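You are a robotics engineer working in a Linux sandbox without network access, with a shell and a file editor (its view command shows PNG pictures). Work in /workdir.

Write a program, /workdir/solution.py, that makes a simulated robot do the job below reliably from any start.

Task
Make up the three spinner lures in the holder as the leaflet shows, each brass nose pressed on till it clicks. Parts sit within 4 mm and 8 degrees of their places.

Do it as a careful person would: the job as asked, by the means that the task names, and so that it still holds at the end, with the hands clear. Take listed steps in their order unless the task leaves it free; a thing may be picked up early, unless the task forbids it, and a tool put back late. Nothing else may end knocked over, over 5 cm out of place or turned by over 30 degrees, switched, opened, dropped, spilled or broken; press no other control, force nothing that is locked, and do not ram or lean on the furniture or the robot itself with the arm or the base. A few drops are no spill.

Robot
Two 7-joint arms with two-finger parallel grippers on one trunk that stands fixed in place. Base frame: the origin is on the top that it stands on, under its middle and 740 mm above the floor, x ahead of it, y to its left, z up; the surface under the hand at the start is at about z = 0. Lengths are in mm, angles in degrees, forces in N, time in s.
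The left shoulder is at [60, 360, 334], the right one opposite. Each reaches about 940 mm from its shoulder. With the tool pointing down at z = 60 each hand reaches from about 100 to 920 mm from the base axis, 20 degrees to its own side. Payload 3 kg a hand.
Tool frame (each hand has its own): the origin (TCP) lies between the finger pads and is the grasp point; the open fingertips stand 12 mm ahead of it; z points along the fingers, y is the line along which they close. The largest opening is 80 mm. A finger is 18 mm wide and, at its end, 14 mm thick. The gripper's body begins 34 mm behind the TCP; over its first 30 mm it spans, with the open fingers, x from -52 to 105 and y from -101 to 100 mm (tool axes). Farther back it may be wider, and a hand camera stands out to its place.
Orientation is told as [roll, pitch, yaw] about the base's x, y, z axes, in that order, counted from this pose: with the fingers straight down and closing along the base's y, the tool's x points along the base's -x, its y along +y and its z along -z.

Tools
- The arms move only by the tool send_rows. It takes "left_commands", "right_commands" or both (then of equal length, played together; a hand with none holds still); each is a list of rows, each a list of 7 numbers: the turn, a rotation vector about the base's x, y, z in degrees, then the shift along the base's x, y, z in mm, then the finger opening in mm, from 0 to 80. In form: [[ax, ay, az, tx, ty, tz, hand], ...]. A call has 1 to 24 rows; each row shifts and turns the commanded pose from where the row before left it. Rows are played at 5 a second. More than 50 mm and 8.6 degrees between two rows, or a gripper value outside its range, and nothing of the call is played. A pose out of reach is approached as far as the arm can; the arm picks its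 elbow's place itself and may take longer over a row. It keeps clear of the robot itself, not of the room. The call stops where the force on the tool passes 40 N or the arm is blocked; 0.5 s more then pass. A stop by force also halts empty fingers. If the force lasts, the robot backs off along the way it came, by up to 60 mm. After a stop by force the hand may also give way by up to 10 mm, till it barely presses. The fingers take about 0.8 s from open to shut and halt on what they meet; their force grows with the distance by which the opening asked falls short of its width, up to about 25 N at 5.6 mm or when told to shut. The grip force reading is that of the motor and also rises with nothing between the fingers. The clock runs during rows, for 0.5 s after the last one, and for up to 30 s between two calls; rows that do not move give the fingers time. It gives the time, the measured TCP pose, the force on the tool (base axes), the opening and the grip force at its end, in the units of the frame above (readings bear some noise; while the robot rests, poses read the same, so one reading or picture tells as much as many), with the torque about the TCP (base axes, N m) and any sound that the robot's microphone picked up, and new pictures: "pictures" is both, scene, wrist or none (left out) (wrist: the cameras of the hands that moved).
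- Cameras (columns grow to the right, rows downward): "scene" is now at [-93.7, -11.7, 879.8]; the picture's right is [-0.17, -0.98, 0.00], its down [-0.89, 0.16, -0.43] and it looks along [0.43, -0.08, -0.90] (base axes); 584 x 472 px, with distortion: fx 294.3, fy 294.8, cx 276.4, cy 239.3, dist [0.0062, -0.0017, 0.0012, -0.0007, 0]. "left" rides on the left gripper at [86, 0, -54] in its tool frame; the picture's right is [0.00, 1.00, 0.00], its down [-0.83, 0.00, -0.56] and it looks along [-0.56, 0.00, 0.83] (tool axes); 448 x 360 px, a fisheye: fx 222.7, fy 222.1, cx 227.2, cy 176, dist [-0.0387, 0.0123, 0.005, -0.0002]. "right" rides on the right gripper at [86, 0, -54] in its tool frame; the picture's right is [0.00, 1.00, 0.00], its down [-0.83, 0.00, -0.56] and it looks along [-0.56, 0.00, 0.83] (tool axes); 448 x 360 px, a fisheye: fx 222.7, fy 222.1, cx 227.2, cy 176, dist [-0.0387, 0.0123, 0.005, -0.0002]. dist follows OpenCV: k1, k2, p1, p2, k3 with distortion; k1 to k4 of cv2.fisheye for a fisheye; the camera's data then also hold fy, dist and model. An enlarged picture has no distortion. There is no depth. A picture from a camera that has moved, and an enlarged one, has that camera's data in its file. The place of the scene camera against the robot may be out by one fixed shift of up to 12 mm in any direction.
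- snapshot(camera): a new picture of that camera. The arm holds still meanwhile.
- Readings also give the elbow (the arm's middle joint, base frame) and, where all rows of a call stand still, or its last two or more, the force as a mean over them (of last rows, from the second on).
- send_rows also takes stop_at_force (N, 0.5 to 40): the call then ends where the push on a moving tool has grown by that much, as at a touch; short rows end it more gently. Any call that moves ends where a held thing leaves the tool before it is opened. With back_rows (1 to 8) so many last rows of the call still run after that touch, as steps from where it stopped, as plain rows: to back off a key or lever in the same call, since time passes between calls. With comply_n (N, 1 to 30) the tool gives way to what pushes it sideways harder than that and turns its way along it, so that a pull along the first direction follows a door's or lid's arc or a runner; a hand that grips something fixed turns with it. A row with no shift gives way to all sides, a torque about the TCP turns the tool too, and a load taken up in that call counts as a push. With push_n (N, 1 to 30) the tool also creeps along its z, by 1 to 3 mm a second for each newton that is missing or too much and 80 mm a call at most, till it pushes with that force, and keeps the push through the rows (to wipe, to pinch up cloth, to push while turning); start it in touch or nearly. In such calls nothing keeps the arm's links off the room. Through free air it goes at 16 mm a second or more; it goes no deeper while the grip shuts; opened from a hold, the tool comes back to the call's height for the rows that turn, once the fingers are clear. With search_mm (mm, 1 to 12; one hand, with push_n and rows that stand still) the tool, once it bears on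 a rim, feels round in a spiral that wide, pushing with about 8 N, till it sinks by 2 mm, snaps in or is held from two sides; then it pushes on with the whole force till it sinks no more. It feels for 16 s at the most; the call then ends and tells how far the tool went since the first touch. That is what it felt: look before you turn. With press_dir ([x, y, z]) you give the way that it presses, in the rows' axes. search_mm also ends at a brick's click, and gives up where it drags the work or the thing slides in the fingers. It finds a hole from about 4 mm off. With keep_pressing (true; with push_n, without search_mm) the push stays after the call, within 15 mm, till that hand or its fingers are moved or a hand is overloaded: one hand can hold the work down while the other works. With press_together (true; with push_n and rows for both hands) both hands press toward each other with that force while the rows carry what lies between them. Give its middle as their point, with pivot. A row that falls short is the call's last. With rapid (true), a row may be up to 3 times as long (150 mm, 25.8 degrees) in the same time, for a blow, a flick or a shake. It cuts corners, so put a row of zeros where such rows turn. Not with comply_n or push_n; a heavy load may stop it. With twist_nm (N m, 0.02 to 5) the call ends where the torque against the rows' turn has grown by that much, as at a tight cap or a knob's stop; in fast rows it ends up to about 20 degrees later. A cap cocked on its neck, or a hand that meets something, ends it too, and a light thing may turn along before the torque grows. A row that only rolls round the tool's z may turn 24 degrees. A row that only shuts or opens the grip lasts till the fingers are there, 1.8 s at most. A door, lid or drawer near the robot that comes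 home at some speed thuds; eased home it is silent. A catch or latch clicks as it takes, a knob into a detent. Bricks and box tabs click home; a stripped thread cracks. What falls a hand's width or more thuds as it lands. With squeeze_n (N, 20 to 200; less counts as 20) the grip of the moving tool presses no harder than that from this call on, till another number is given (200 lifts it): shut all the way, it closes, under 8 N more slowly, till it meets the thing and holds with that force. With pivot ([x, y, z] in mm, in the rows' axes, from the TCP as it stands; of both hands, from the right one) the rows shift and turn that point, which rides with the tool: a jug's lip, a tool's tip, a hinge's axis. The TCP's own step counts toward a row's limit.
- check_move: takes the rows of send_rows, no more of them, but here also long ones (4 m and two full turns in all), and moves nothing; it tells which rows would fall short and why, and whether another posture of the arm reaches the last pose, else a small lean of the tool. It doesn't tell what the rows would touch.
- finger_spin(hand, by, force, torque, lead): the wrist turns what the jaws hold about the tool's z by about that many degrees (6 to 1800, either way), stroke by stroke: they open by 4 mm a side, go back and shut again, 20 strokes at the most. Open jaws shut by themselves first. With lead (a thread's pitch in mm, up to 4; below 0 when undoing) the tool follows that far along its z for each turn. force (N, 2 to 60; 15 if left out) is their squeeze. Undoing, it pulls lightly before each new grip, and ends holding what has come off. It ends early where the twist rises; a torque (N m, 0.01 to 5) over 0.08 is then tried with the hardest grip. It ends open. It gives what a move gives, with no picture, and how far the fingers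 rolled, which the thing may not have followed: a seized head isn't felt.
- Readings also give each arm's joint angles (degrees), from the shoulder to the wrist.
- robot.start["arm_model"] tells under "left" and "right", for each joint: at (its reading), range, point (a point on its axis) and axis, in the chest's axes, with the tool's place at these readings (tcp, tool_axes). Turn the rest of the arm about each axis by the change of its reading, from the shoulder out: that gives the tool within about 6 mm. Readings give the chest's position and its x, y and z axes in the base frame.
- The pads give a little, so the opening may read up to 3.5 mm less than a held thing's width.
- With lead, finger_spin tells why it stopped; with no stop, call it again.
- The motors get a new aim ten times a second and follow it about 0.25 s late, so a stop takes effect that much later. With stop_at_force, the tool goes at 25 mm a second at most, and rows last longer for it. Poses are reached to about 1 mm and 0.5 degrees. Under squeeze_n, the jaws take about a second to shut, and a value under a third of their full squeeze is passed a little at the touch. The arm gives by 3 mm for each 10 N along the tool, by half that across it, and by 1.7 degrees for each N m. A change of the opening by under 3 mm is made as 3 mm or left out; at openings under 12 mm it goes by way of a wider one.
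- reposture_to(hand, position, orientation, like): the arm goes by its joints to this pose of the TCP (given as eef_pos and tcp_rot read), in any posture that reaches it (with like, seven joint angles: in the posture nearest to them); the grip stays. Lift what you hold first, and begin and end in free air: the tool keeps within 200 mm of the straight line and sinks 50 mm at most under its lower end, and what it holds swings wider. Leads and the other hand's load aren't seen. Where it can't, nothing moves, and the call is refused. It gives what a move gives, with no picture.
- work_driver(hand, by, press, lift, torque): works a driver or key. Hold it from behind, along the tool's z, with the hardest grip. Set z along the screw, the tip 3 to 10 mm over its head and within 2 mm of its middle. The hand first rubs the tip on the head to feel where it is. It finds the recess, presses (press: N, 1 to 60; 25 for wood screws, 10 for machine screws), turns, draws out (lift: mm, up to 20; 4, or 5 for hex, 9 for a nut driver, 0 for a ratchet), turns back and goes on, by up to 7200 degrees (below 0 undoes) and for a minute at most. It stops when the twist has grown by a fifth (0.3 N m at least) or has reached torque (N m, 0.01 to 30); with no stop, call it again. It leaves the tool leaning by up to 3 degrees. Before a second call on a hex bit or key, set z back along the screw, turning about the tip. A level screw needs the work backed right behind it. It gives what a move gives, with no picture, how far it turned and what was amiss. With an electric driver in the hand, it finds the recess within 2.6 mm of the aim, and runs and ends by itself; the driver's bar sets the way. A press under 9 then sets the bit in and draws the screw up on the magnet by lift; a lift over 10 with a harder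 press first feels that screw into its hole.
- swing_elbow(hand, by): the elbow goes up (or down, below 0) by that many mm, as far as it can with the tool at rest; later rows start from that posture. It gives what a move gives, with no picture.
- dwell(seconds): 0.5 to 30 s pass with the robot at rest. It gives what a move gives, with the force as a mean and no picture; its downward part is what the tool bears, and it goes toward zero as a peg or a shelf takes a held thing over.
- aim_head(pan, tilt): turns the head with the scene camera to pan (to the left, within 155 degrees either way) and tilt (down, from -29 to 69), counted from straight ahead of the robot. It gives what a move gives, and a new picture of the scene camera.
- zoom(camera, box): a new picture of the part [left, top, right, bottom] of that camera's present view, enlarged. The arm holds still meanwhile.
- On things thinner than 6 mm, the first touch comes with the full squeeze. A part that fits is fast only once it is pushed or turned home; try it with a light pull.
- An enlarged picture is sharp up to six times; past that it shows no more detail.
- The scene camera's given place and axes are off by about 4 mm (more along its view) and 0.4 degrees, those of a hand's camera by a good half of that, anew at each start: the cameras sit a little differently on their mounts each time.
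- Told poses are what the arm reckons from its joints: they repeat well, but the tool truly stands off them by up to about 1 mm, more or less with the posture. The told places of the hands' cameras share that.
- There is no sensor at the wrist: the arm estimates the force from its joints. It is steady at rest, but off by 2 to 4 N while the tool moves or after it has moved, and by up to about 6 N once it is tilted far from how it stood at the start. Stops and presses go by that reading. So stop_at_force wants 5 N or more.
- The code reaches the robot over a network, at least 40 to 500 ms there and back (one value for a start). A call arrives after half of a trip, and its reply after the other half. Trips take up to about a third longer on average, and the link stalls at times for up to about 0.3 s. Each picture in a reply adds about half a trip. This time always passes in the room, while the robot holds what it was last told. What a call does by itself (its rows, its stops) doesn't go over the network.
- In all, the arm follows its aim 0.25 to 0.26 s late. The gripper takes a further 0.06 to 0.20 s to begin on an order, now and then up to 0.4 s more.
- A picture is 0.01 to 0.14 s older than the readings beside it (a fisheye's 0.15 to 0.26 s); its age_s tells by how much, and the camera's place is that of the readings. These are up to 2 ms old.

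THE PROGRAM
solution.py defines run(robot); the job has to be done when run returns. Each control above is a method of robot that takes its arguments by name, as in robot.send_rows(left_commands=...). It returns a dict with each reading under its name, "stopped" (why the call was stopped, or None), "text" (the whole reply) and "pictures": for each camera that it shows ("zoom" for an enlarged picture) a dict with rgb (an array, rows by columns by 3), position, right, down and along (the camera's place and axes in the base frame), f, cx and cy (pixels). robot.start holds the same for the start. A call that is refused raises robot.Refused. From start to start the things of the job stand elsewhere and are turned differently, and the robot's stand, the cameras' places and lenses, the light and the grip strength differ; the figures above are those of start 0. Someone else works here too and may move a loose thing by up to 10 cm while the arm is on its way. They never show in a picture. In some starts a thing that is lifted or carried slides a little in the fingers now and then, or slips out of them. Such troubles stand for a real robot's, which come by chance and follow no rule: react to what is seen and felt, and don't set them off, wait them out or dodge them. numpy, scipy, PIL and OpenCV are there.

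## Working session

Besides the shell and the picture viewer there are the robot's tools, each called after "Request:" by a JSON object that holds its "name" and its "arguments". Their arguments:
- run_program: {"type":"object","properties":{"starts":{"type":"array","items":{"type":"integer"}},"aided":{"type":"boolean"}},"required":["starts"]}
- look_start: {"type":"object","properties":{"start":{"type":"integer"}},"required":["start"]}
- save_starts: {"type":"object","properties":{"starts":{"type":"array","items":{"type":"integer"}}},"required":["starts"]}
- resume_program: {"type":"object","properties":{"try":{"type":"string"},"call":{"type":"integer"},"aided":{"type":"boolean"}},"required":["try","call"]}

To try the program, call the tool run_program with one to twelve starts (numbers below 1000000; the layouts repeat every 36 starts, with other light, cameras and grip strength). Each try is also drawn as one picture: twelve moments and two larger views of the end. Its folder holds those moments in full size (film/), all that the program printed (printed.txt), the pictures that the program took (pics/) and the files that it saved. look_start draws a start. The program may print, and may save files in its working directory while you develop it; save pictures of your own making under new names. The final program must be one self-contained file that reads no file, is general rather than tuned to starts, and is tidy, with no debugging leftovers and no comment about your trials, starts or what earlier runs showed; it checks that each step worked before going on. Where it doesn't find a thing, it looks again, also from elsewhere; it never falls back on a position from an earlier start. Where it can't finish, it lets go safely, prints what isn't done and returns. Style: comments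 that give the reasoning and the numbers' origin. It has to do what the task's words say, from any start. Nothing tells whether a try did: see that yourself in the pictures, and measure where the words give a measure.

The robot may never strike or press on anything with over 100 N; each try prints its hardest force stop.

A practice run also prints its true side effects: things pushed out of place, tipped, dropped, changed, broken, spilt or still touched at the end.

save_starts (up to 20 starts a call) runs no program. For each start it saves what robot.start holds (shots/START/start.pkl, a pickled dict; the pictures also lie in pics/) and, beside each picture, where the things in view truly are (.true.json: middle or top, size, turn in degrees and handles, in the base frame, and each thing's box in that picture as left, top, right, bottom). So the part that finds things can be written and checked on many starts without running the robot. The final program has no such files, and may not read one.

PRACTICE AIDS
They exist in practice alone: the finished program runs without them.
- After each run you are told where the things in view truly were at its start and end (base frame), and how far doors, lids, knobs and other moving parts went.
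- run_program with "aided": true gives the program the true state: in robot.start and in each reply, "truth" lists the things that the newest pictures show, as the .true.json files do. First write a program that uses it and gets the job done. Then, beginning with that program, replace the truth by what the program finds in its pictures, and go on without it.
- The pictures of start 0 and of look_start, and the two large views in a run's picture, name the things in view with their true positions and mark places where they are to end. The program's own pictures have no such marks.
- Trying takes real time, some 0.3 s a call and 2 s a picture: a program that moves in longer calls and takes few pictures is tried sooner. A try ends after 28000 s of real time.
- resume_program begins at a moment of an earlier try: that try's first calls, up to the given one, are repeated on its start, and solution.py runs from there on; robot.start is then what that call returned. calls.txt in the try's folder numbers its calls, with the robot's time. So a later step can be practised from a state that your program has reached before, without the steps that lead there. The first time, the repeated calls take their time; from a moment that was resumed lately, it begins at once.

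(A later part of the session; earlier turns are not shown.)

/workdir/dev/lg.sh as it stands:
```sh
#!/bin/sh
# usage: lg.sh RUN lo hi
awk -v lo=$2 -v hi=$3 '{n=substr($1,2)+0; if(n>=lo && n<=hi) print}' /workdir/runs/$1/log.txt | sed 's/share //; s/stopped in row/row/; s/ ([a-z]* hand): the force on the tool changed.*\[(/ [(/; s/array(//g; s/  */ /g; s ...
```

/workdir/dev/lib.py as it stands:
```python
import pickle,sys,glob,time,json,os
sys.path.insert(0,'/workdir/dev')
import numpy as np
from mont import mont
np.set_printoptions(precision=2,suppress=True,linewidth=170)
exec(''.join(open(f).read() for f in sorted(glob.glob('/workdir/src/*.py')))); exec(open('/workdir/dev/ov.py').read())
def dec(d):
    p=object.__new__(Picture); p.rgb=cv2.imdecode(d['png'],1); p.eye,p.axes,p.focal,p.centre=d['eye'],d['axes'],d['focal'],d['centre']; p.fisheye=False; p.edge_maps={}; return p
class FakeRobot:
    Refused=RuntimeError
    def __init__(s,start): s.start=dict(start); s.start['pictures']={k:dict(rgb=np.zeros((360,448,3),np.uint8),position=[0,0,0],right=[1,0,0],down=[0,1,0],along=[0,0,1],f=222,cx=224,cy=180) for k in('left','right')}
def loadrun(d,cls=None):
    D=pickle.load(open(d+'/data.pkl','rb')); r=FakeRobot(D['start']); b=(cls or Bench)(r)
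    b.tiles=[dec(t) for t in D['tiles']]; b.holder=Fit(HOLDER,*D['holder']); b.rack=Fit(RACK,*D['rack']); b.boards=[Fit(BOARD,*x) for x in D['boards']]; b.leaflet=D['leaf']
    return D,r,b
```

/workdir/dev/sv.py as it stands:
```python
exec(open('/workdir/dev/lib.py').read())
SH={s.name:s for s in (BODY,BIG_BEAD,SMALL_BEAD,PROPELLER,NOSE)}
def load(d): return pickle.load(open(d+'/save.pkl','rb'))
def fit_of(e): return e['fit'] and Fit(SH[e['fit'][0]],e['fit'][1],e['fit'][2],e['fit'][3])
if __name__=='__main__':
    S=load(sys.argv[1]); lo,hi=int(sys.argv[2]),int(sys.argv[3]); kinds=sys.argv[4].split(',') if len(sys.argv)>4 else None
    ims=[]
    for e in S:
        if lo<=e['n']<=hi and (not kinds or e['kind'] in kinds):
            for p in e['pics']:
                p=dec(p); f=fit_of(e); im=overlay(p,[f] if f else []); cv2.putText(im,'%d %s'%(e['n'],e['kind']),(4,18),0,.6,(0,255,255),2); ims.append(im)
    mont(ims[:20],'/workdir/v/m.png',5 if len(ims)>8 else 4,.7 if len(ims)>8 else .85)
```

Request:
{"name": "run_program", "arguments": {"starts": [332,333,334,335,336,337,338,339,340,341], "aided": true}}

```text
start 332: the program ran to its end; ended at 1710 s after 924 calls; force stops 0; side effects: none; picture: runs/040_start332/film.png
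truly, at the start (base frame, mm): yellow lure body middle [392.0, 93.0, 49.0], turned -137.0 degrees; big red bead middle [431.0, 240.0, 7.0], turned 60.0 degrees; gold propeller middle [638.0, 316.0, 5.0], turned 118.0 degrees; small black bead middle [475.0, 101.0, 6.0], turned -118.0 degrees; green lure body middle [468.0, 165.0, 49.0], turned -137.0 degrees; big orange bead middle [506.0, 80.0, 7.0], turned -17.0 degrees; silver propeller middle [271.0, 274.0, 5.0], turned 15.0 degrees; blue lure body middle [430.0, 129.0, 49.0], turned -137.0 degrees; big pink bead middle [314.0, -48.0, 7.0], turned -63.0 degrees; gold propeller middle [360.0, 368.0, 5.0], turned -3.0 degrees; small yellow bead middle [546.0, 282.0, 18.0], turned -55.0 degrees; brass nose middle [371.0, 188.0, 7.0], turned -169.0 degrees; brass nose middle [503.0, 132.0, 7.0], turned 64.0 degrees; brass nose middle [233.0, 124.0, 7.0], turned -91.0 degrees; leaflet middle [632.0, 0.0, 133.0], turned -139.0 degrees; bead board middle [549.0, 366.0, 9.0], turned -129.0 degrees
truly, at the end (base frame, mm): yellow lure body middle [389.0, 262.0, 51.0], turned -121.0 degrees; big red bead middle [389.0, 262.0, 53.0], turned 75.0 degrees; gold propeller middle [304.0, 176.0, 65.0], turned 45.0 degrees; small black bead middle [389.0, 262.0, 76.0], turned 154.0 degrees; green lure body middle [346.0, 219.0, 51.0], turned -121.0 degrees; big orange bead middle [346.0, 219.0, 53.0], turned -110.0 degrees; silver propeller middle [346.0, 220.0, 65.0], turned 46.0 degrees; small white bead middle [346.0, 220.0, 76.0], turned 63.0 degrees; blue lure body middle [304.0, 177.0, 51.0], turned 103.0 degrees; big pink bead middle [304.0, 176.0, 53.0], turned 89.0 degrees; gold propeller middle [388.0, 261.0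, 65.0], turned 45.0 degrees; small yellow bead middle [304.0, 176.0, 76.0], turned 155.0 degrees; brass nose middle [389.0, 262.0, 96.0], turned 46.0 degrees; brass nose middle [346.0, 219.0, 96.0], turned -135.0 degrees; brass nose middle [304.0, 177.0, 96.0], turned 43.0 degrees
The yellow lure is done.
The green lure is done.
The blue lure is done.

start 333: the program ran to its end; ended at 2077 s after 1204 calls; force stops 0; side effects: none; picture: runs/040_start333/film.png
truly, at the start (base frame, mm): yellow lure body middle [494.0, -200.0, 49.0], turned -53.0 degrees; big red bead middle [464.0, -424.0, 7.0], turned 24.0 degrees; gold propeller middle [141.0, -84.0, 5.0], turned 105.0 degrees; small black bead middle [296.0, -253.0, 6.0], turned -121.0 degrees; green lure body middle [431.0, -117.0, 49.0], turned -53.0 degrees; big orange bead middle [353.0, -30.0, 7.0], turned 64.0 degrees; silver propeller middle [561.0, -165.0, 5.0], turned 114.0 degrees; small white bead middle [362.0, -149.0, 6.0], turned 177.0 degrees; blue lure body middle [462.0, -159.0, 49.0], turned -53.0 degrees; big pink bead middle [694.0, -343.0, 7.0], turned -179.0 degrees; gold propeller middle [338.0, -102.0, 5.0], turned 92.0 degrees; small yellow bead middle [421.0, -208.0, 6.0], turned 153.0 degrees; brass nose middle [505.0, -443.0, 7.0], turned 64.0 degrees; brass nose middle [312.0, 78.0, 7.0], turned -11.0 degrees; brass nose middle [436.0, -238.0, 7.0], turned 86.0 degrees; leaflet middle [604.0, 45.0, 133.0], turned -47.0 degrees
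truly, at the end (base frame, mm): yellow lure body middle [304.0, -177.0, 51.0], turned -65.0 degrees; big red bead middle [304.0, -176.0, 53.0], turned 117.0 degrees; gold propeller middle [389.0, -262.0, 65.0], turned -45.0 degrees; small black bead middle [304.0, -176.0, 76.0], turned 102.0 degrees; green lure body middle [346.0, -219.0, 51.0], turned -66.0 degrees; big orange bead middle [346.0, -218.0, 53.0], turned -174.0 degrees; silver propeller middle [347.0, -219.0, 65.0], turned 135.0 degrees; small white bead middle [347.0, -219.0, 76.0], turned 73.0 degrees; blue lure body middle [389.0, -261.0, 51.0], turned 55.0 degrees; big pink bead middle [389.0, -262.0, 53.0], turned -161.0 degrees; gold propeller middle [304.0, -176.0, 65.0], turned -45.0 degrees; small yellow bead middle [389.0, -262.0, 76.0], turned 111.0 degrees; brass nose middle [304.0, -177.0, 96.0], turned 138.0 degrees; brass nose middle [346.0, -219.0, 96.0], turned 135.0 degrees; brass nose middle [348.0, 75.0, 6.0], turned 82.0 degrees
the nose is not in the fingers
no room to take the brass nose
no room to take the brass nose
no room to take the brass nose
no room to take the brass nose
no room to take the brass nose
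The yellow lure is done.
The green lure is done.
The blue lure is not done: no room to take the brass nose.

start 334: the program ran to its end; ended at 1394 s after 854 calls; force stops 0; side effects: none; picture: runs/040_start334/film.png
truly, at the start (base frame, mm): yellow lure body middle [457.0, -254.0, 49.0], turned -71.0 degrees; big red bead middle [636.0, -218.0, 7.0], turned 112.0 degrees; gold propeller middle [340.0, -46.0, 5.0], turned 56.0 degrees; small black bead middle [503.0, -118.0, 6.0], turned 52.0 degrees; green lure body middle [423.0, -156.0, 49.0], turned -71.0 degrees; big orange bead middle [231.0, -218.0, 7.0], turned -156.0 degrees; silver propeller middle [565.0, -186.0, 5.0], turned 120.0 degrees; small white bead middle [465.0, -470.0, 6.0], turned 81.0 degrees; blue lure body middle [440.0, -205.0, 49.0], turned -71.0 degrees; big pink bead middle [579.0, -265.0, 7.0], turned -88.0 degrees; small yellow bead middle [306.0, 31.0, 6.0], turned -30.0 degrees; brass nose middle [560.0, -403.0, 19.0], turned 120.0 degrees; brass nose middle [280.0, -103.0, 7.0], turned -128.0 degrees; brass nose middle [614.0, -418.0, 19.0], turned 134.0 degrees; leaflet middle [619.0, 19.0, 133.0], turned -43.0 degrees; bead board middle [566.0, -373.0, 9.0], turned -45.0 degrees
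truly, at the end (base frame, mm): yellow lure body middle [304.0, -177.0, 51.0], turned 172.0 degrees; big red bead middle [304.0, -176.0, 53.0], turned -82.0 degrees; gold propeller middle [303.0, -177.0, 65.0], turned -45.0 degrees; small black bead middle [304.0, -177.0, 76.0], turned 157.0 degrees; green lure body middle [346.0, -219.0, 51.0], turned -86.0 degrees; silver propeller middle [346.0, -219.0, 65.0], turned -45.0 degrees; small white bead middle [347.0, -219.0, 76.0], turned 139.0 degrees; blue lure body middle [389.0, -261.0, 51.0], turned 171.0 degrees; big pink bead middle [389.0, -261.0, 53.0], turned -161.0 degrees; gold propeller middle [388.0, -261.0, 65.0], turned 136.0 degrees; small yellow bead middle [389.0, -262.0, 76.0], turned -167.0 degrees; brass nose middle [389.0, -261.0, 96.0], turned 137.0 degrees; brass nose middle [346.0, -219.0, 96.0], turned -44.0 degrees
The yellow lure is done.
The green lure is done.
The blue lure is done.

start 335: the program ran to its end; ended at 1697 s after 841 calls; force stops 0; side effects: none; picture: runs/040_start335/film.png
truly, at the start (base frame, mm): yellow lure body middle [490.0, -213.0, 49.0], turned -38.0 degrees; big red bead middle [642.0, -235.0, 7.0], turned -120.0 degrees; gold propeller middle [563.0, -141.0, 5.0], turned -116.0 degrees; green lure body middle [408.0, -149.0, 49.0], turned -38.0 degrees; big orange bead middle [248.0, 31.0, 19.0], turned -93.0 degrees; silver propeller middle [417.0, -314.0, 5.0], turned 52.0 degrees; small white bead middle [479.0, -342.0, 18.0], turned 114.0 degrees; blue lure body middle [449.0, -181.0, 49.0], turned -38.0 degrees; big pink bead middle [221.0, -187.0, 7.0], turned 137.0 degrees; gold propeller middle [332.0, -110.0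, 5.0], turned -89.0 degrees; small yellow bead middle [284.0, -259.0, 6.0], turned -139.0 degrees; brass nose middle [714.0, -379.0, 7.0], turned 84.0 degrees; brass nose middle [317.0, 67.0, 11.0], turned 83.0 degrees; brass nose middle [469.0, -406.0, 19.0], turned -114.0 degrees; leaflet middle [578.0, 60.0, 133.0], turned -44.0 degrees; lure body rack middle [449.0, -181.0, 9.0], turned -38.0 degrees
truly, at the end (base frame, mm): yellow lure body middle [304.0, -176.0, 51.0], turned -55.0 degrees; big red bead middle [304.0, -176.0, 53.0], turned 4.0 degrees; gold propeller middle [304.0, -176.0, 65.0], turned -44.0 degrees; green lure body middle [346.0, -220.0, 51.0], turned -57.0 degrees; silver propeller middle [346.0, -219.0, 65.0], turned 135.0 degrees; small white bead middle [346.0, -219.0, 76.0], turned -169.0 degrees; blue lure body middle [389.0, -262.0, 51.0], turned 85.0 degrees; big pink bead middle [388.0, -261.0, 53.0], turned -85.0 degrees; gold propeller middle [389.0, -261.0, 65.0], turned 135.0 degrees; small yellow bead middle [389.0, -262.0, 76.0], turned -127.0 degrees; brass nose middle [304.0, -176.0, 96.0], turned -42.0 degrees; brass nose middle [389.0, -262.0, 96.0], turned 139.0 degrees; brass nose middle [346.0, -220.0, 96.0], turned 143.0 degrees
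The yellow lure is done.
The green lure is done.
The blue lure is done.

start 336: the program ran to its end; ended at 1252 s after 816 calls; force stops 0; side effects: none; picture: runs/040_start336/film.png
truly, at the start (base frame, mm): yellow lure body middle [396.0, 98.0, 49.0], turned -142.0 degrees; big red bead middle [418.0, 203.0, 7.0], turned 7.0 degrees; gold propeller middle [371.0, 329.0, 5.0], turned -38.0 degrees; small black bead middle [495.0, 100.0, 6.0], turned 3.0 degrees; green lure body middle [479.0, 162.0, 49.0], turned -142.0 degrees; big orange bead middle [509.0, 460.0, 7.0], turned 138.0 degrees; silver propeller middle [293.0, 136.0, 5.0], turned 21.0 degrees; small white bead middle [240.0, 17.0, 18.0], turned 14.0 degrees; blue lure body middle [438.0, 130.0, 49.0], turned -142.0 degrees; big pink bead middle [318.0, -51.0, 7.0], turned -172.0 degrees; gold propeller middle [665.0, 443.0, 5.0], turned 13.0 degrees; small yellow bead middle [556.0, 231.0, 6.0], turned -76.0 degrees; brass nose middle [154.0, -61.0, 19.0], turned 0.0 degrees; brass nose middle [479.0, 255.0, 7.0], turned 25.0 degrees; brass nose middle [218.0, 158.0, 7.0], turned -59.0 degrees; leaflet middle [590.0, -15.0, 133.0], turned -139.0 degrees
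truly, at the end (base frame, mm): yellow lure body middle [388.0, 262.0, 51.0], turned -124.0 degrees; big red bead middle [389.0, 262.0, 53.0], turned 85.0 degrees; gold propeller middle [305.0, 177.0, 65.0], turned -135.0 degrees; small black bead middle [388.0, 261.0, 76.0], turned -102.0 degrees; green lure body middle [347.0, 219.0, 51.0], turned -124.0 degrees; big orange bead middle [346.0, 219.0, 53.0], turned 94.0 degrees; silver propeller middle [347.0, 220.0, 65.0], turned -134.0 degrees; small white bead middle [347.0, 219.0, 76.0], turned 121.0 degrees; blue lure body middle [304.0, 176.0, 51.0], turned -124.0 degrees; big pink bead middle [304.0, 176.0, 53.0], turned -141.0 degrees; gold propeller middle [388.0, 261.0, 65.0], turned 45.0 degrees; small yellow bead middle [303.0, 176.0, 76.0], turned -75.0 degrees; brass nose middle [304.0, 176.0, 96.0], turned 46.0 degrees; brass nose middle [347.0, 219.0, 96.0], turned 48.0 degrees; brass nose middle [388.0, 262.0, 96.0], turned -135.0 degrees
The yellow lure is done.
The green lure is done.
The blue lure is done.

start 337: the program ran to its end; ended at 2783 s after 1701 calls; force stops 0; side effects: none; picture: runs/040_start337/film.png
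truly, at the start (base frame, mm): yellow lure body middle [380.0, -110.0, 49.0], turned -50.0 degrees; big red bead middle [289.0, -262.0, 7.0], turned -3.0 degrees; gold propeller middle [191.0, 41.0, 17.0], turned -122.0 degrees; small black bead middle [239.0, 137.0, 6.0], turned 98.0 degrees; green lure body middle [313.0, -31.0, 49.0], turned -50.0 degrees; big orange bead middle [115.0, -99.0, 7.0], turned 17.0 degrees; silver propeller middle [385.0, -7.0, 5.0], turned -27.0 degrees; small white bead middle [262.0, -400.0, 6.0], turned 106.0 degrees; blue lure body middle [347.0, -70.0, 49.0], turned -50.0 degrees; big pink bead middle [279.0, 56.0, 7.0], turned -179.0 degrees; gold propeller middle [148.0, 108.0, 17.0], turned -170.0 degrees; brass nose middle [555.0, -388.0, 7.0], turned -129.0 degrees; brass nose middle [225.0, 17.0, 19.0], turned -9.0 degrees; brass nose middle [543.0, -209.0, 7.0], turned -94.0 degrees; leaflet middle [560.0, 9.0, 133.0], turned -44.0 degrees; bead board middle [477.0, -279.0, 9.0], turned -45.0 degrees
truly, at the end (base frame, mm): yellow lure body middle [233.0, -106.0, 51.0], turned 72.0 degrees; gold propeller middle [233.0, -106.0, 65.0], turned 130.0 degrees; silver propeller middle [276.0, -149.0, 65.0], turned -45.0 degrees; blue lure body middle [318.0, -191.0, 51.0], turned -52.0 degrees; big pink bead middle [318.0, -191.0, 53.0], turned -54.0 degrees; gold propeller middle [169.0, 20.0, 18.0], turned -119.0 degrees; brass nose middle [233.0, -106.0, 96.0], turned 133.0 degrees; brass nose middle [222.0, 22.0, 18.0], turned 76.0 degrees; brass nose middle [276.0, -149.0, 96.0], turned 135.0 degrees
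the small bead is no longer where it was
no arm finds a way there
the fingers missed the propeller
no arm finds a way there
the propeller is no longer where it was
CAP

start 338: the program ran to its end; ended at 1587 s after 952 calls; force stops 0; side effects: none; picture: runs/040_start338/film.png
truly, at the start (base frame, mm): yellow lure body middle [472.0, -171.0, 49.0], turned -47.0 degrees; big red bead middle [380.0, -371.0, 7.0], turned 51.0 degrees; gold propeller middle [129.0, 93.0, 5.0], turned 13.0 degrees; small black bead middle [386.0, -329.0, 6.0], turned -64.0 degrees; green lure body middle [401.0, -94.0, 49.0], turned -47.0 degrees; big orange bead middle [223.0, -157.0, 7.0], turned 177.0 degrees; silver propeller middle [570.0, -521.0, 5.0], turned -113.0 degrees; small white bead middle [450.0, -272.0, 6.0], turned 129.0 degrees; blue lure body middle [436.0, -133.0, 49.0], turned -47.0 degrees; big pink bead middle [431.0, -52.0, 7.0], turned 173.0 degrees; gold propeller middle [127.0, -198.0, 5.0], turned 7.0 degrees; small yellow bead middle [328.0, -248.0, 6.0], turned -101.0 degrees; brass nose middle [420.0, -224.0, 7.0], turned 58.0 degrees; brass nose middle [214.0, 108.0, 7.0], turned -139.0 degrees; brass nose middle [465.0, -437.0, 7.0], turned -81.0 degrees; leaflet middle [544.0, 41.0, 133.0], turned -44.0 degrees
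truly, at the end (base frame, mm): yellow lure body middle [305.0, -177.0, 51.0], turned -61.0 degrees; big red bead middle [305.0, -177.0, 53.0], turned 157.0 degrees; gold propeller middle [389.0, -261.0, 65.0], turned 135.0 degrees; small black bead middle [305.0, -176.0, 76.0], turned 155.0 degrees; green lure body middle [346.0, -218.0, 51.0], turned -60.0 degrees; silver propeller middle [346.0, -218.0, 65.0], turned -44.0 degrees; small white bead middle [346.0, -218.0, 76.0], turned -168.0 degrees; blue lure body middle [389.0, -261.0, 51.0], turned -62.0 degrees; big pink bead middle [389.0, -261.0, 53.0], turned -83.0 degrees; small yellow bead middle [388.0, -261.0, 76.0], turned -53.0 degrees; brass nose middle [346.0, -218.0, 96.0], turned -40.0 degrees; brass nose middle [389.0, -261.0, 96.0], turned -46.0 degrees; brass nose middle [305.0, -177.0, 96.0], turned -45.0 degrees
the part has slipped from the fingers
the nose is no longer where it was
The yellow lure is done.
The green lure is done.
The blue lure is done.

start 339: the program ran to its end; ended at 1357 s after 890 calls; force stops 0; side effects: none; picture: runs/040_start339/film.png
truly, at the start (base frame, mm): yellow lure body middle [431.0, 124.0, 49.0], turned -143.0 degrees; big red bead middle [143.0, 76.0, 19.0], turned -140.0 degrees; gold propeller middle [635.0, 269.0, 5.0], turned 14.0 degrees; small black bead middle [292.0, 351.0, 6.0], turned -108.0 degrees; green lure body middle [515.0, 186.0, 49.0], turned -143.0 degrees; big orange bead middle [407.0, 349.0, 7.0], turned -17.0 degrees; silver propeller middle [347.0, 69.0, 5.0], turned -4.0 degrees; small white bead middle [379.0, 26.0, 6.0], turned 154.0 degrees; blue lure body middle [473.0, 155.0, 49.0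], turned -143.0 degrees; big pink bead middle [429.0, 262.0, 7.0], turned 4.0 degrees; gold propeller middle [403.0, 195.0, 6.0], turned 125.0 degrees; small yellow bead middle [273.0, 193.0, 6.0], turned 155.0 degrees; brass nose middle [227.0, -6.0, 7.0], turned -177.0 degrees; brass nose middle [622.0, 206.0, 7.0], turned 171.0 degrees; brass nose middle [256.0, 240.0, 7.0], turned 143.0 degrees; leaflet middle [663.0, 22.0, 133.0], turned -136.0 degrees
truly, at the end (base frame, mm): yellow lure body middle [389.0, 261.0, 51.0], turned 116.0 degrees; gold propeller middle [389.0, 262.0, 65.0], turned 46.0 degrees; small black bead middle [389.0, 260.0, 76.0], turned 58.0 degrees; green lure body middle [346.0, 219.0, 51.0], turned -124.0 degrees; big orange bead middle [346.0, 219.0, 53.0], turned 150.0 degrees; silver propeller middle [346.0, 219.0, 65.0], turned -134.0 degrees; small white bead middle [346.0, 219.0, 76.0], turned -69.0 degrees; blue lure body middle [304.0, 176.0, 51.0], turned -124.0 degrees; big pink bead middle [303.0, 177.0, 53.0], turned -68.0 degrees; gold propeller middle [303.0, 177.0, 65.0], turned -135.0 degrees; small yellow bead middle [304.0, 176.0, 76.0], turned -52.0 degrees; brass nose middle [304.0, 176.0, 96.0], turned -133.0 degrees; brass nose middle [346.0, 219.0, 96.0], turned -140.0 degrees; brass nose middle [389.0, 261.0, 96.0], turned 39.0 degrees
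The yellow lure is done.
The green lure is done.
The blue lure is done.

start 340: the program ran to its end; ended at 1347 s after 845 calls; force stops 0; side effects: none; picture: runs/040_start340/film.png
truly, at the start (base frame, mm): yellow lure body middle [388.0, 81.0, 49.0], turned -135.0 degrees; big red bead middle [244.0, -78.0, 7.0], turned 110.0 degrees; gold propeller middle [495.0, 248.0, 5.0], turned 153.0 degrees; small black bead middle [410.0, 338.0, 6.0], turned 149.0 degrees; green lure body middle [461.0, 155.0, 49.0], turned -135.0 degrees; big orange bead middle [511.0, 429.0, 19.0], turned 26.0 degrees; silver propeller middle [145.0, -149.0, 5.0], turned 69.0 degrees; blue lure body middle [424.0, 118.0, 49.0], turned -135.0 degrees; big pink bead middle [259.0, 186.0, 7.0], turned -14.0 degrees; gold propeller middle [249.0, 272.0, 5.0], turned -26.0 degrees; small yellow bead middle [563.0, 330.0, 6.0], turned 10.0 degrees; brass nose middle [271.0, 77.0, 19.0], turned 42.0 degrees; brass nose middle [542.0, 511.0, 18.0], turned -42.0 degrees; brass nose middle [216.0, 149.0, 6.0], turned -54.0 degrees; leaflet middle [631.0, 92.0, 133.0], turned -128.0 degrees; bead board middle [505.0, 431.0, 9.0], turned -128.0 degrees
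truly, at the end (base frame, mm): yellow lure body middle [388.0, 261.0, 51.0], turned -30.0 degrees; gold propeller middle [388.0, 261.0, 65.0], turned -135.0 degrees; small black bead middle [389.0, 262.0, 76.0], turned 101.0 degrees; green lure body middle [346.0, 219.0, 51.0], turned 106.0 degrees; big orange bead middle [346.0, 220.0, 53.0], turned -4.0 degrees; silver propeller middle [347.0, 219.0, 65.0], turned 46.0 degrees; small white bead middle [346.0, 219.0, 76.0], turned -171.0 degrees; blue lure body middle [304.0, 177.0, 51.0], turned 106.0 degrees; big pink bead middle [304.0, 177.0, 53.0], turned -106.0 degrees; gold propeller middle [304.0, 176.0, 65.0], turned 45.0 degrees; small yellow bead middle [305.0, 176.0, 76.0], turned -5.0 degrees; brass nose middle [388.0, 261.0, 96.0], turned 41.0 degrees; brass nose middle [346.0, 219.0, 96.0], turned 48.0 degrees; brass nose middle [304.0, 177.0, 96.0], turned 41.0 degrees
the big bead is no longer where it was
no arm finds a way there
no arm finds a way there
no arm finds a way there
The yellow lure is done.
The green lure is done.
The blue lure is done.

start 341: the program ran to its end; ended at 1498 s after 906 calls; force stops 0; side effects: none; picture: runs/040_start341/film.png
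truly, at the start (base frame, mm): yellow lure body middle [451.0, -168.0, 49.0], turned -34.0 degrees; big red bead middle [288.0, -273.0, 7.0], turned -9.0 degrees; gold propeller middle [180.0, 58.0, 17.0], turned 61.0 degrees; small black bead middle [259.0, -164.0, 6.0], turned 57.0 degrees; green lure body middle [365.0, -109.0, 49.0], turned -34.0 degrees; big orange bead middle [326.0, -151.0, 7.0], turned 67.0 degrees; silver propeller middle [329.0, -312.0, 5.0], turned 98.0 degrees; small white bead middle [457.0, -335.0, 18.0], turned -16.0 degrees; blue lure body middle [408.0, -138.0, 49.0], turned -34.0 degrees; big pink bead middle [613.0, -305.0, 7.0], turned 31.0 degrees; gold propeller middle [116.0, -39.0, 5.0], turned -100.0 degrees; small yellow bead middle [258.0, -299.0, 6.0], turned -103.0 degrees; brass nose middle [474.0, -251.0, 7.0], turned -90.0 degrees; brass nose middle [219.0, -148.0, 7.0], turned -124.0 degrees; brass nose middle [446.0, -393.0, 7.0], turned -15.0 degrees; leaflet middle [600.0, -53.0, 133.0], turned -43.0 degrees
truly, at the end (base frame, mm): yellow lure body middle [304.0, -177.0, 51.0], turned 101.0 degrees; big red bead middle [303.0, -177.0, 53.0], turned 99.0 degrees; gold propeller middle [388.0, -261.0, 65.0], turned -44.0 degrees; small black bead middle [304.0, -177.0, 76.0], turned -29.0 degrees; green lure body middle [346.0, -218.0, 51.0], turned 88.0 degrees; big orange bead middle [347.0, -219.0, 53.0], turned 103.0 degrees; silver propeller middle [347.0, -218.0, 65.0], turned 137.0 degrees; small white bead middle [346.0, -218.0, 76.0], turned 28.0 degrees; blue lure body middle [388.0, -262.0, 51.0], turned -152.0 degrees; big pink bead middle [388.0, -261.0, 53.0], turned -3.0 degrees; small yellow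 bead middle [388.0, -262.0, 76.0], turned 108.0 degrees; brass nose middle [304.0, -177.0, 96.0], turned -40.0 degrees; brass nose middle [346.0, -218.0, 96.0], turned -38.0 degrees; brass nose middle [388.0, -262.0, 96.0], turned -42.0 degrees
The yellow lure is done.
The green lure is done.
The blue lure is done.
```

```bash
cd /workdir; grep -n "PRINT" runs/040_start333/log.txt | tail -14 | cut -c1-120; dev/lg.sh 040_start333 1100 1210 220 | tail -70
```

```text
158:[559 920s] PRINT yellow lure: black small bead in place
169:[590 968s] PRINT green lure: white small bead in place
204:[682 1146s] PRINT blue lure: yellow small bead in place
243:[769 1299s] PRINT yellow lure: brass nose in place
264:[834 1425s] PRINT the nose is not in the fingers
308:[1123 1920s] PRINT no room to take the brass nose
345:[1201 2063s] PRINT green lure: brass nose in place
348:[1201 2063s] PRINT no room to take the brass nose
351:[1201 2063s] PRINT no room to take the brass nose
354:[1201 2063s] PRINT no room to take the brass nose
357:[1201 2063s] PRINT no room to take the brass nose
358:[1204 2076s] PRINT The yellow lure is done.
359:[1204 2076s] PRINT The green lure is done.
360:[1204 2076s] PRINT The blue lure is not done: no room to take the brass nose.
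[1100 1883s] inspect left nw [90 420.] None 1s
[1109 1898s] inspect right nw [90 460.] None 2s
[1118 1914s] inspect left nw [224 380.] None 2s
[1123 1920s] inspect left nw [218 420.] brass nose 0.62 at [463.2 -163.33 11.22] tilt 33.7 yaw 120 | ('brass nose', [-19.76, -18.16, -35.6 ]), 4) 2s
[1123 1920s] shift? nose [461.68 -157.77 19.88] inf NoneType 2s
[1123 1920s] choose True None 2s
[1123 1920s] PRINT no room to take the brass nose
[1124 1926s] shift? nose [309.43 78.31 6.35] 135 Grip 2s
[1124 1926s] choose False (24.7, 'left cost 27 room 9.6 yaw -191 tilt 36 at [310.51 78.1 16.5 ] q [51 12 -1 155 -124 27 -19.]') 2s
[1130 1936s] inspect left nw [274 163.] brass nose 0.83 at [298.69 80.37 6.35] tilt 90 yaw 79 | ('brass nose', [-0.14, -0.22, -0.65]), 90) 1s
[1130 1936s] shift? nose [308.89 78.36 6.35] 134 Grip 1s
[1130 1936s] choose False (24.7, 'left cost 27 room 10.3 yaw -191 tilt 36 at [309.97 78.15 16.5 ] q [51 12 -1 155 -124 27 -19.]') 1s
[1130 1936s] pick nose 24.7 left cost 27 room 10.3 yaw -191 tilt 36 at [309.97 78.15 16.5 ] q [51 12 -1 155 -124 27 -19.]
[1137 1951s] gap 12.1 held [-15.31 -0 1.77]
[1141 1961s] let go at [244.5 -31.1 29.2] F [-1.4 0.6 2.2] gap 12.1 tilt 36 part [236.45 -39.09 18.77] tilt 90
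[1143 1964s] shift? nose [243.82 -31.75 18.35] 48 Grip 2s
[1143 1964s] choose False (24.7, 'left cost 19 room 15 yaw -135 tilt -30 at [244.6 -30.98 28.39] q [61 15 0 146 72 30 -141.]') 2s
[1149 1974s] inspect left nw [150 195.] brass nose 0.67 at [235.99 -39.2 18.35] tilt 90 yaw -46 | ('brass nose', [0.66, 1.12, 0.35]), 89) 1s
[1149 1974s] shift? nose [243.48 -31.98 18.35] 49 Grip 1s
[1149 1974s] choose False (24.7, 'left cost 19 room 15 yaw -136 tilt -30 at [244.27 -31.22 28.39] q [61 15 0 146 71 31 -141.]') 1s
[1149 1974s] pick nose 24.7 left cost 19 room 15 yaw -136 tilt -30 at [244.27 -31.22 28.39] q [61 15 0 146 71 31 -141.]
[1155 1988s] gap 12.1 held [-5.17 -0 14.25]
[1159 2000s] let go at [237.8 -38.4 28.6] F [-0.6 1 2.3] gap 12.1 tilt 50 part [243.11 -33.04 15.45] tilt 10
[1161 2003s] choose True (24.7, 'left cost 17 room 13.6 yaw -150 tilt -24 at [244.44 -31.77 28.12] q [62 15 -0 145 54 30 -138.]') 1s
[1168 2014s] inspect left nw [150 195.] brass nose 0.82 at [242.55 -33.32 12 ] tilt 0 yaw 23 | ('brass nose', [0.55, -0.32, -0.57]), 0) 2s
[1168 2014s] choose True (24.7, 'left cost 17 room 12.8 yaw -180 tilt -24 at [242.55 -33.32 28.12] q [60 18 -0 139 33 40 -149.]') 0s
[1168 2014s] pick nose 24.7 left cost 17 room 12.8 yaw -180 tilt -24 at [242.55 -33.32 28.12] q [60 18 -0 139 33 40 -149.]
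[1175 2028s] gap 12.2 held [6.3 -0 14.82]
[1182 2036s] up 0.78
[1182 2036s] entry [0.25 0.2 72 ] left [62 46 5 78 -4 80 -180.] tilt -24
[1184 2038s] in hand brass nose 0.72 at [347.03 -219.07 108.29] tilt 0.2 yaw -45 | ('brass nose', [0.05, -0.12, -0.28]), 0) moved [-0.15 0.07 -0.36] gap 12.1 fitted
[1188 2047s] loaded aim [347.17 -219.24 96.71] at [347.6 -219.4 99 ] F [-0.8 0.8 6.2] gap 12.1
[1189 2048s] loaded aim [347.17 -219.24 95.71] at [347.8 -220.3 99 ] F [-0.5 1.4 8.3] gap 12.1
[1190 2050s] loaded aim [347.17 -219.24 94.71] at [347.9 -220.2 98.9] F [-0.3 1.2 9.9] gap 12.1
[1191 2051s] loaded aim [347.17 -219.24 93.71] at [347.7 -220.6 99 ] F [-1.1 2.2 12 ] gap 12.1
[1192 2052s] loaded aim [347.17 -219.24 92.71] at [348 -221 98.8] F [-1.1 2.6 14.3] gap 12.1
[1193 2054s] loaded aim [347.17 -219.24 91.71] at [348.1 -221 98.8] F [-0.8 2.5 14.2] gap 12.1
[1194 2055s] heard: snap
[1194 2055s] loaded aim [347.17 -219.24 90.71] at [348 -221 97.7] F [-1.5 3 15.9] gap 12.1
[1195 2056s] loaded aim [347.17 -219.24 97.7 ] at [347.2 -219.2 98.1] F [-1.5 0.3 2.8] gap 12.1
[1195 2056s] pressed True [347.2 -219.2 98.1]
[1195 2056s] let go at [347.2 -219.2 98.1] F [-1.5 0.3 2.8] gap 12.1 tilt -24 part [347.02 -219.01 82.39] tilt 0
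[1201 2063s] upright brass nose 0.75 at [346.81 -219.47 82.78] tilt 0.2 yaw -43 | ('brass nose', [0.82, -0.43, 0.2 ]), 0)
[1201 2063s] PRINT green lure: brass nose in place
[1201 2063s] shift? nose [461.68 -157.77 19.88] inf NoneType 2s
[1201 2063s] choose True None 2s
[1201 2063s] PRINT no room to take the brass nose
[1201 2063s] shift? nose [461.68 -157.77 19.88] inf NoneType 2s
[1201 2063s] choose True None 2s
[1201 2063s] PRINT no room to take the brass nose
[1201 2063s] shift? nose [461.68 -157.77 19.88] inf NoneType 2s
[1201 2063s] choose True None 2s
[1201 2063s] PRINT no room to take the brass nose
[1201 2063s] shift? nose [461.68 -157.77 19.88] inf NoneType 2s
[1201 2063s] choose True None 2s
[1201 2063s] PRINT no room to take the brass nose
[1204 2076s] PRINT The yellow lure is done.
[1204 2076s] PRINT The green lure is done.
[1204 2076s] PRINT The blue lure is not done: no room to take the brass nose.
[1204 2076s] cpu 316 MB 306
```

```bash
cd /workdir && grep -E "PRINT|SWEEP|SURVEY|HIDING" runs/040_start337/log.txt | cut -c1-120
```

```text
[200 301s] SWEEP 0
[200 301s] SURVEY
[218 325s] HIDING ['small bead']
[218 325s] SWEEP 6
[400 611s] SWEEP 15
[422 645s] PRINT moving the white small bead to where there is more room
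[431 673s] PRINT the small bead is no longer where it was
[432 675s] SWEEP 1
[446 696s] SURVEY
[460 708s] HIDING ['small bead']
[460 708s] SWEEP 6
[564 866s] SWEEP 15
[793 1252s] PRINT yellow lure: yellow body in place
[830 1302s] PRINT green lure: green body in place
[867 1354s] PRINT blue lure: blue body in place
[903 1409s] PRINT yellow lure: red big bead in place
[909 1416s] PRINT no arm finds a way there
[949 1482s] PRINT green lure: orange big bead in place
[984 1537s] PRINT blue lure: pink big bead in place
[1036 1622s] PRINT yellow lure: gold propeller in place
[1104 1740s] PRINT green lure: silver propeller in place
[1127 1786s] PRINT the fingers missed the propeller
[1162 1862s] PRINT no arm finds a way there
[1397 2267s] PRINT yellow lure: black small bead in place
[1446 2346s] PRINT green lure: white small bead in place
[1507 2438s] PRINT yellow lure: brass nose in place
[1567 2532s] PRINT green lure: brass nose in place
[1680 2740s] PRINT the propeller is no longer where it was
[1681 2744s] SWEEP 1
[1698 2772s] SURVEY
```

```bash
cd /workdir && dev/lg.sh 040_start333 769 880 220 | cut -c1-200; rm -f v/m.png; python dev/sv.py runs/040_start333 1123 1123 inspect
```

```text
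[769 1299s] upright brass nose 0.74 at [304.32 -176.16 82.6 ] tilt 0.8 yaw -45 | ('brass nose', [0.29, 0.66, 0.03]), 0)
[769 1299s] PRINT yellow lure: brass nose in place
[769 1299s] shift? nose [436.63 -240.76 6.35] 148 Grip 2s
[769 1299s] choose False (np.float64(38.849999999999994), 'right cost 48 room 4 yaw -184 tilt -24 at [436.83 -237.74 16.12] q [16 18 -0 140 11 45 -170.]') 2s
[779 1318s] inspect right nw [139 479.] brass nose 0.79 at [435.43 -252.16 6.33] tilt 90 yaw 175 | ('brass nose', [0.69, -0.79, -0.67]), 90) 2s
[779 1318s] shift? nose [436.41 -241.81 6.33] 152 Grip 1s
[779 1318s] choose False (np.float64(32.849999999999994), 'right cost 52 room 7 yaw -185 tilt -24 at [440.68 -239.17 16.12] q [15 19 -0 140 12 45 -169.]') 1s
[779 1318s] pick nose 32.849999999999994 right cost 52 room 7 yaw -185 tilt -24 at [440.68 -239.17 16.12] q [15 19 -0 140 12 45 -169.]
[787 1335s] gap 26.4 held [0.17 13.42 10.7 ]
[793 1346s] let go at [238.9 -41.6 28.6] F [-2.2 -0.5 1.3] gap 26.4 tilt -24 part [228.52 -51.11 18.77] tilt 90
[795 1350s] shift? nose [233.72 -42.1 18.33] 37 Grip 2s
[795 1350s] choose False (24.7, 'left cost 20 room 15 yaw -120 tilt -30 at [234.27 -41.15 28.39] q [66 15 0 146 90 24 -140.]') 2s
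[805 1369s] inspect left nw [135 195.] brass nose 0.68 at [230.71 -52.14 18.35] tilt 90 yaw 151 | ('brass nose', [0.2 , -0.38, 0.35]), 89) 2s
[805 1369s] shift? nose [235.74 -43.03 18.35] 37 Grip 1s
[805 1369s] choose False (24.7, 'left cost 20 room 15 yaw -119 tilt -30 at [236.27 -42.07 28.39] q [66 15 0 146 91 23 -139.]') 1s
[805 1369s] pick nose 24.7 left cost 20 room 15 yaw -119 tilt -30 at [236.27 -42.07 28.39] q [66 15 0 146 91 23 -139.]
[813 1385s] gap 12.1 held [-5.02 0.04 14.02]
[818 1398s] let go at [237.4 -38.8 28 ] F [-1.4 1.4 4.1] gap 12.1 tilt 50 part [242.7 -33.54 15.11] tilt 10
[820 1402s] choose True (24.7, 'left cost 11 room 15 yaw -45 tilt 12 at [243.98 -32.19 27.11] q [65 17 -0 142 7 33 13.]') 1s
[826 1409s] inspect left nw [150 195.] brass nose 0.80 at [242.36 -34.87 12 ] tilt 0 yaw 57 | ('brass nose', [0.36, 0.13, -0.57]), 0) 1s
[826 1409s] choose True (24.7, 'left cost 11 room 14.3 yaw -75 tilt 12 at [242.36 -34.87 27.11] q [66 17 -0 141 -3 34 -6.]') 0s
[826 1409s] pick nose 24.7 left cost 11 room 14.3 yaw -75 tilt 12 at [242.36 -34.87 27.11] q [66 17 -0 141 -3 34 -6.]
[834 1425s] PRINT the nose is not in the fingers
[835 1427s] SWEEP 1
[843 1437s] inspect left nw [-33 192.] None 1s
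[843 1437s] SURVEY
[855 1444s] HIDING ['nose']
[855 1444s] SWEEP 6
[863 1460s] inspect left nw [128 130.] None 1s
[865 1464s] travel: no clear way for the right arm [-61 -10 1 125 0 65 -0.] [73 16 0 147 -0 17 44.]
[873 1476s] inspect left nw [178 83.] None 5s
```

View /workdir/v/m.png

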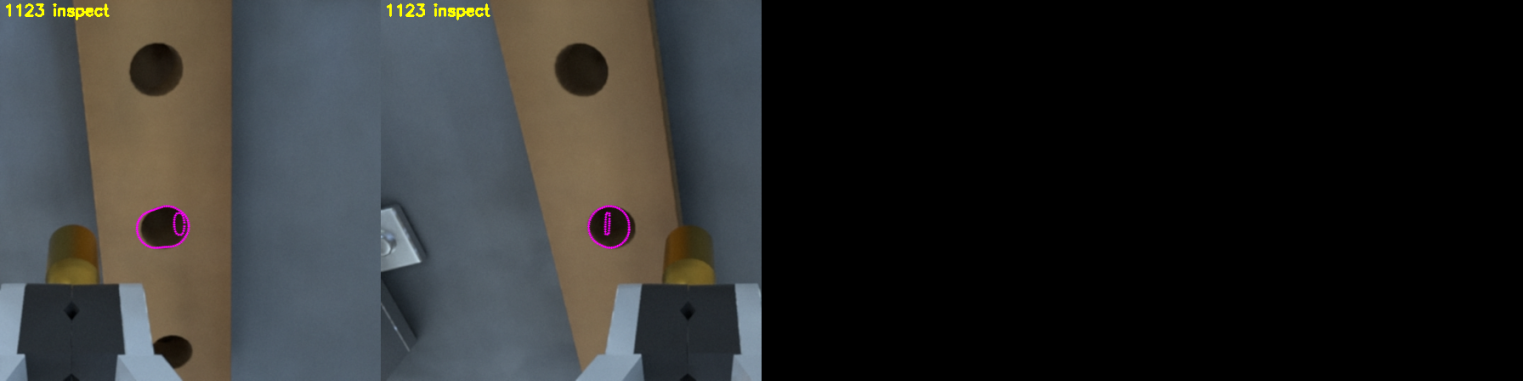

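```bash
cd /workdir && dev/lg.sh 040_start337 60 470 170 | grep -v "None\|travel" | cut -c1-170; echo; dev/lg.sh 040_start337 470 790 170 | grep -v "None\|travel" | cut -c1-170
```

```text
[62 82s] up 0.76
[62 82s] inspect left nw [200 242.] green body 0.76 at [312.77 -30.66 4 ] tilt 0 yaw 0 | ('green lure body', [-0.23, 0.34, 0 ]), 0) 1s
[67 86s] up 0.82
[67 86s] inspect left nw [195 294.] blue body 0.82 at [346.42 -70.41 4 ] tilt 0 yaw -0 | ('blue lure body', [-0.58, -0.41, 0 ]), 0) 1s
[72 91s] up 0.86
[72 91s] inspect left nw [191 346.] yellow body 0.86 at [380.05 -110.16 4 ] tilt 0 yaw -0 | ('yellow lure body', [0.05, -0.16, 0 ]), 0) 1s
[85 113s] inspect right nw [183 28.] gold propeller 0.80 at [148.14 108.09 12 ] tilt 0 yaw -171 | ('gold propeller', [0.14, 0.09, 0 ]), 0) 4s
[90 120s] inspect right nw [165 107.] gold propeller 0.81 at [191.02 41.48 12 ] tilt 0 yaw -122 | ('gold propeller', [0.02, 0.48, 0 ]), 0) 3s
[95 128s] inspect right nw [172 144.] brass nose 0.77 at [211.44 19.83 18.35] tilt 90 yaw 78 | ('brass nose', [-0.41, 0.13, -0.65]), 90) 3s
[107 146s] inspect left nw [11 150.] orange big bead 0.99 at [114.45 -98.76 0 ] tilt 0 yaw -60 | ('big orange bead', [-0.55, 0.24, 0 ]), 0) 2s
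[113 155s] inspect left nw [237 157.] pink big bead 0.95 at [279.12 55.83 0 ] tilt 0 yaw 0 | ('big pink bead', [0.12, -0.17, 0 ]), 0) 3s
[119 164s] inspect left nw [268 281.] silver propeller 0.78 at [384.13 -6.65 0 ] tilt 0 yaw 152 | ('silver propeller', [-0.87, 0.35, 0 ]), 0) 4s
[125 174s] inspect left nw [18 389.] red big bead 0.89 at [288.82 -262.8 0 ] tilt 0 yaw -1 | ('big red bead', [-0.18, -0.8 , 0 ]), 0) 4s
[130 182s] inspect left nw [239 527.] brass nose 0.88 at [543.18 -195.45 6.35] tilt 90 yaw 176 | ('brass nose', [-0.79, 0.16, -0.65]), 90) 5s
[140 200s] inspect right nw [122 664.] brass nose 0.84 at [563.77 -377 6.35] tilt 90 yaw -39 | ('brass nose', [0.3 , 0.59, -0.65]), 90) 4s
[148 214s] inspect left nw [262 70.] black small bead 0.82 at [238.97 137.31 0 ] tilt 0 yaw 0 | ('small black bead', [-0.03, 0.31, -0.5 ]), 0) 3s
[200 301s] head [2.06 -1.15 1.41 0.09 0.38 0.09] 11 rack [346.8 -70.23 -0 ] boards [[476.72, -279.88, -0 ]), [128.26, 60.13, -0 ])]
[200 301s] SWEEP 0
[200 301s] SURVEY
[218 325s] HIDING ['small bead']
[218 325s] SWEEP 6
[361 559s] inspect left nw [90 280.] white small bead 0.58 at [277.25 -144.99 21.54] tilt 47.6 yaw -121 | ('big red bead', [-13.59, 113.38, 18.25]), 0) 1s
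[400 611s] SWEEP 15
[422 645s] inspect right nw [-102 467.] white small bead 0.99 at [262.06 -400.1 0 ] tilt 0 yaw 0 | ('small white bead', [0.06, -0.1 , -0.5 ]), 0) 3s
[422 645s] shift? nose [221.63 17.74 18.35] later 139 Grip 3s
[422 645s] shift? nose [221.63 17.74 18.35] 139 Grip 2s
[422 645s] shift? big bead [114.45 -98.76 7 ] later 30 Grip 2s
[422 645s] shift? big bead [288.82 -262.8 7 ] later 31 Grip 2s
[422 645s] shift? small bead [275.41 -148.62 25.25] 75 Grip 1s
[422 645s] PRINT moving the white small bead to where there is more room
[431 673s] PRINT the small bead is no longer where it was
[432 675s] SWEEP 1
[446 696s] SURVEY
[460 708s] HIDING ['small bead']
[460 708s] SWEEP 6

[564 866s] SWEEP 15
[760 1204s] choose True (14.1, 'right cost 14 room 15 yaw -240 tilt -12 at [380.05 -110.16 72 ] q [38 3 -0 154 31 24 -111.]') 1s
[767 1216s] up 0.86
[767 1216s] inspect right nw [191 347.] yellow body 0.86 at [379.92 -110.17 4 ] tilt 0 yaw -0 | ('yellow lure body', [-0.08, -0.17, 0 ]), 0) 1s
[767 1216s] choose True (14.1, 'right cost 14 room 15 yaw -240 tilt -12 at [379.92 -110.17 72 ] q [38 3 -0 154 31 24 -111.]') 0s
[767 1216s] pick body 14.1 right cost 14 room 15 yaw -240 tilt -12 at [379.92 -110.17 72 ] q [38 3 -0 154 31 24 -111.]
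[774 1228s] in hand yellow body 0.74 at [379.71 -110.62 44.45] tilt 0.2 yaw -0 | ('yellow lure body', [0.68, 0.2 , 0.45]), 0) moved [-0.11 0.05 -0.54] gap 1.6 fitted
[774 1228s] gap 1.6 held [14.24 0 65.72]
[780 1235s] entry [0.65 -0.19 0 ] right [46 -5 6 165 -2 32 -186.] tilt -12
[782 1236s] in hand yellow body 0.84 at [232.48 -106.61 35.64] tilt 0.2 yaw 120 | ('yellow lure body', [0.4 , 0.56, 0.64]), 0) moved [-0.09 0.05 0.34] gap 1.6 fitted
[787 1246s] let go at [233.4 -105.7 74 ] F [0.8 -0.7 0.7] gap 1.6 tilt -12 part [233.62 -105.81 6.44] tilt 0
```

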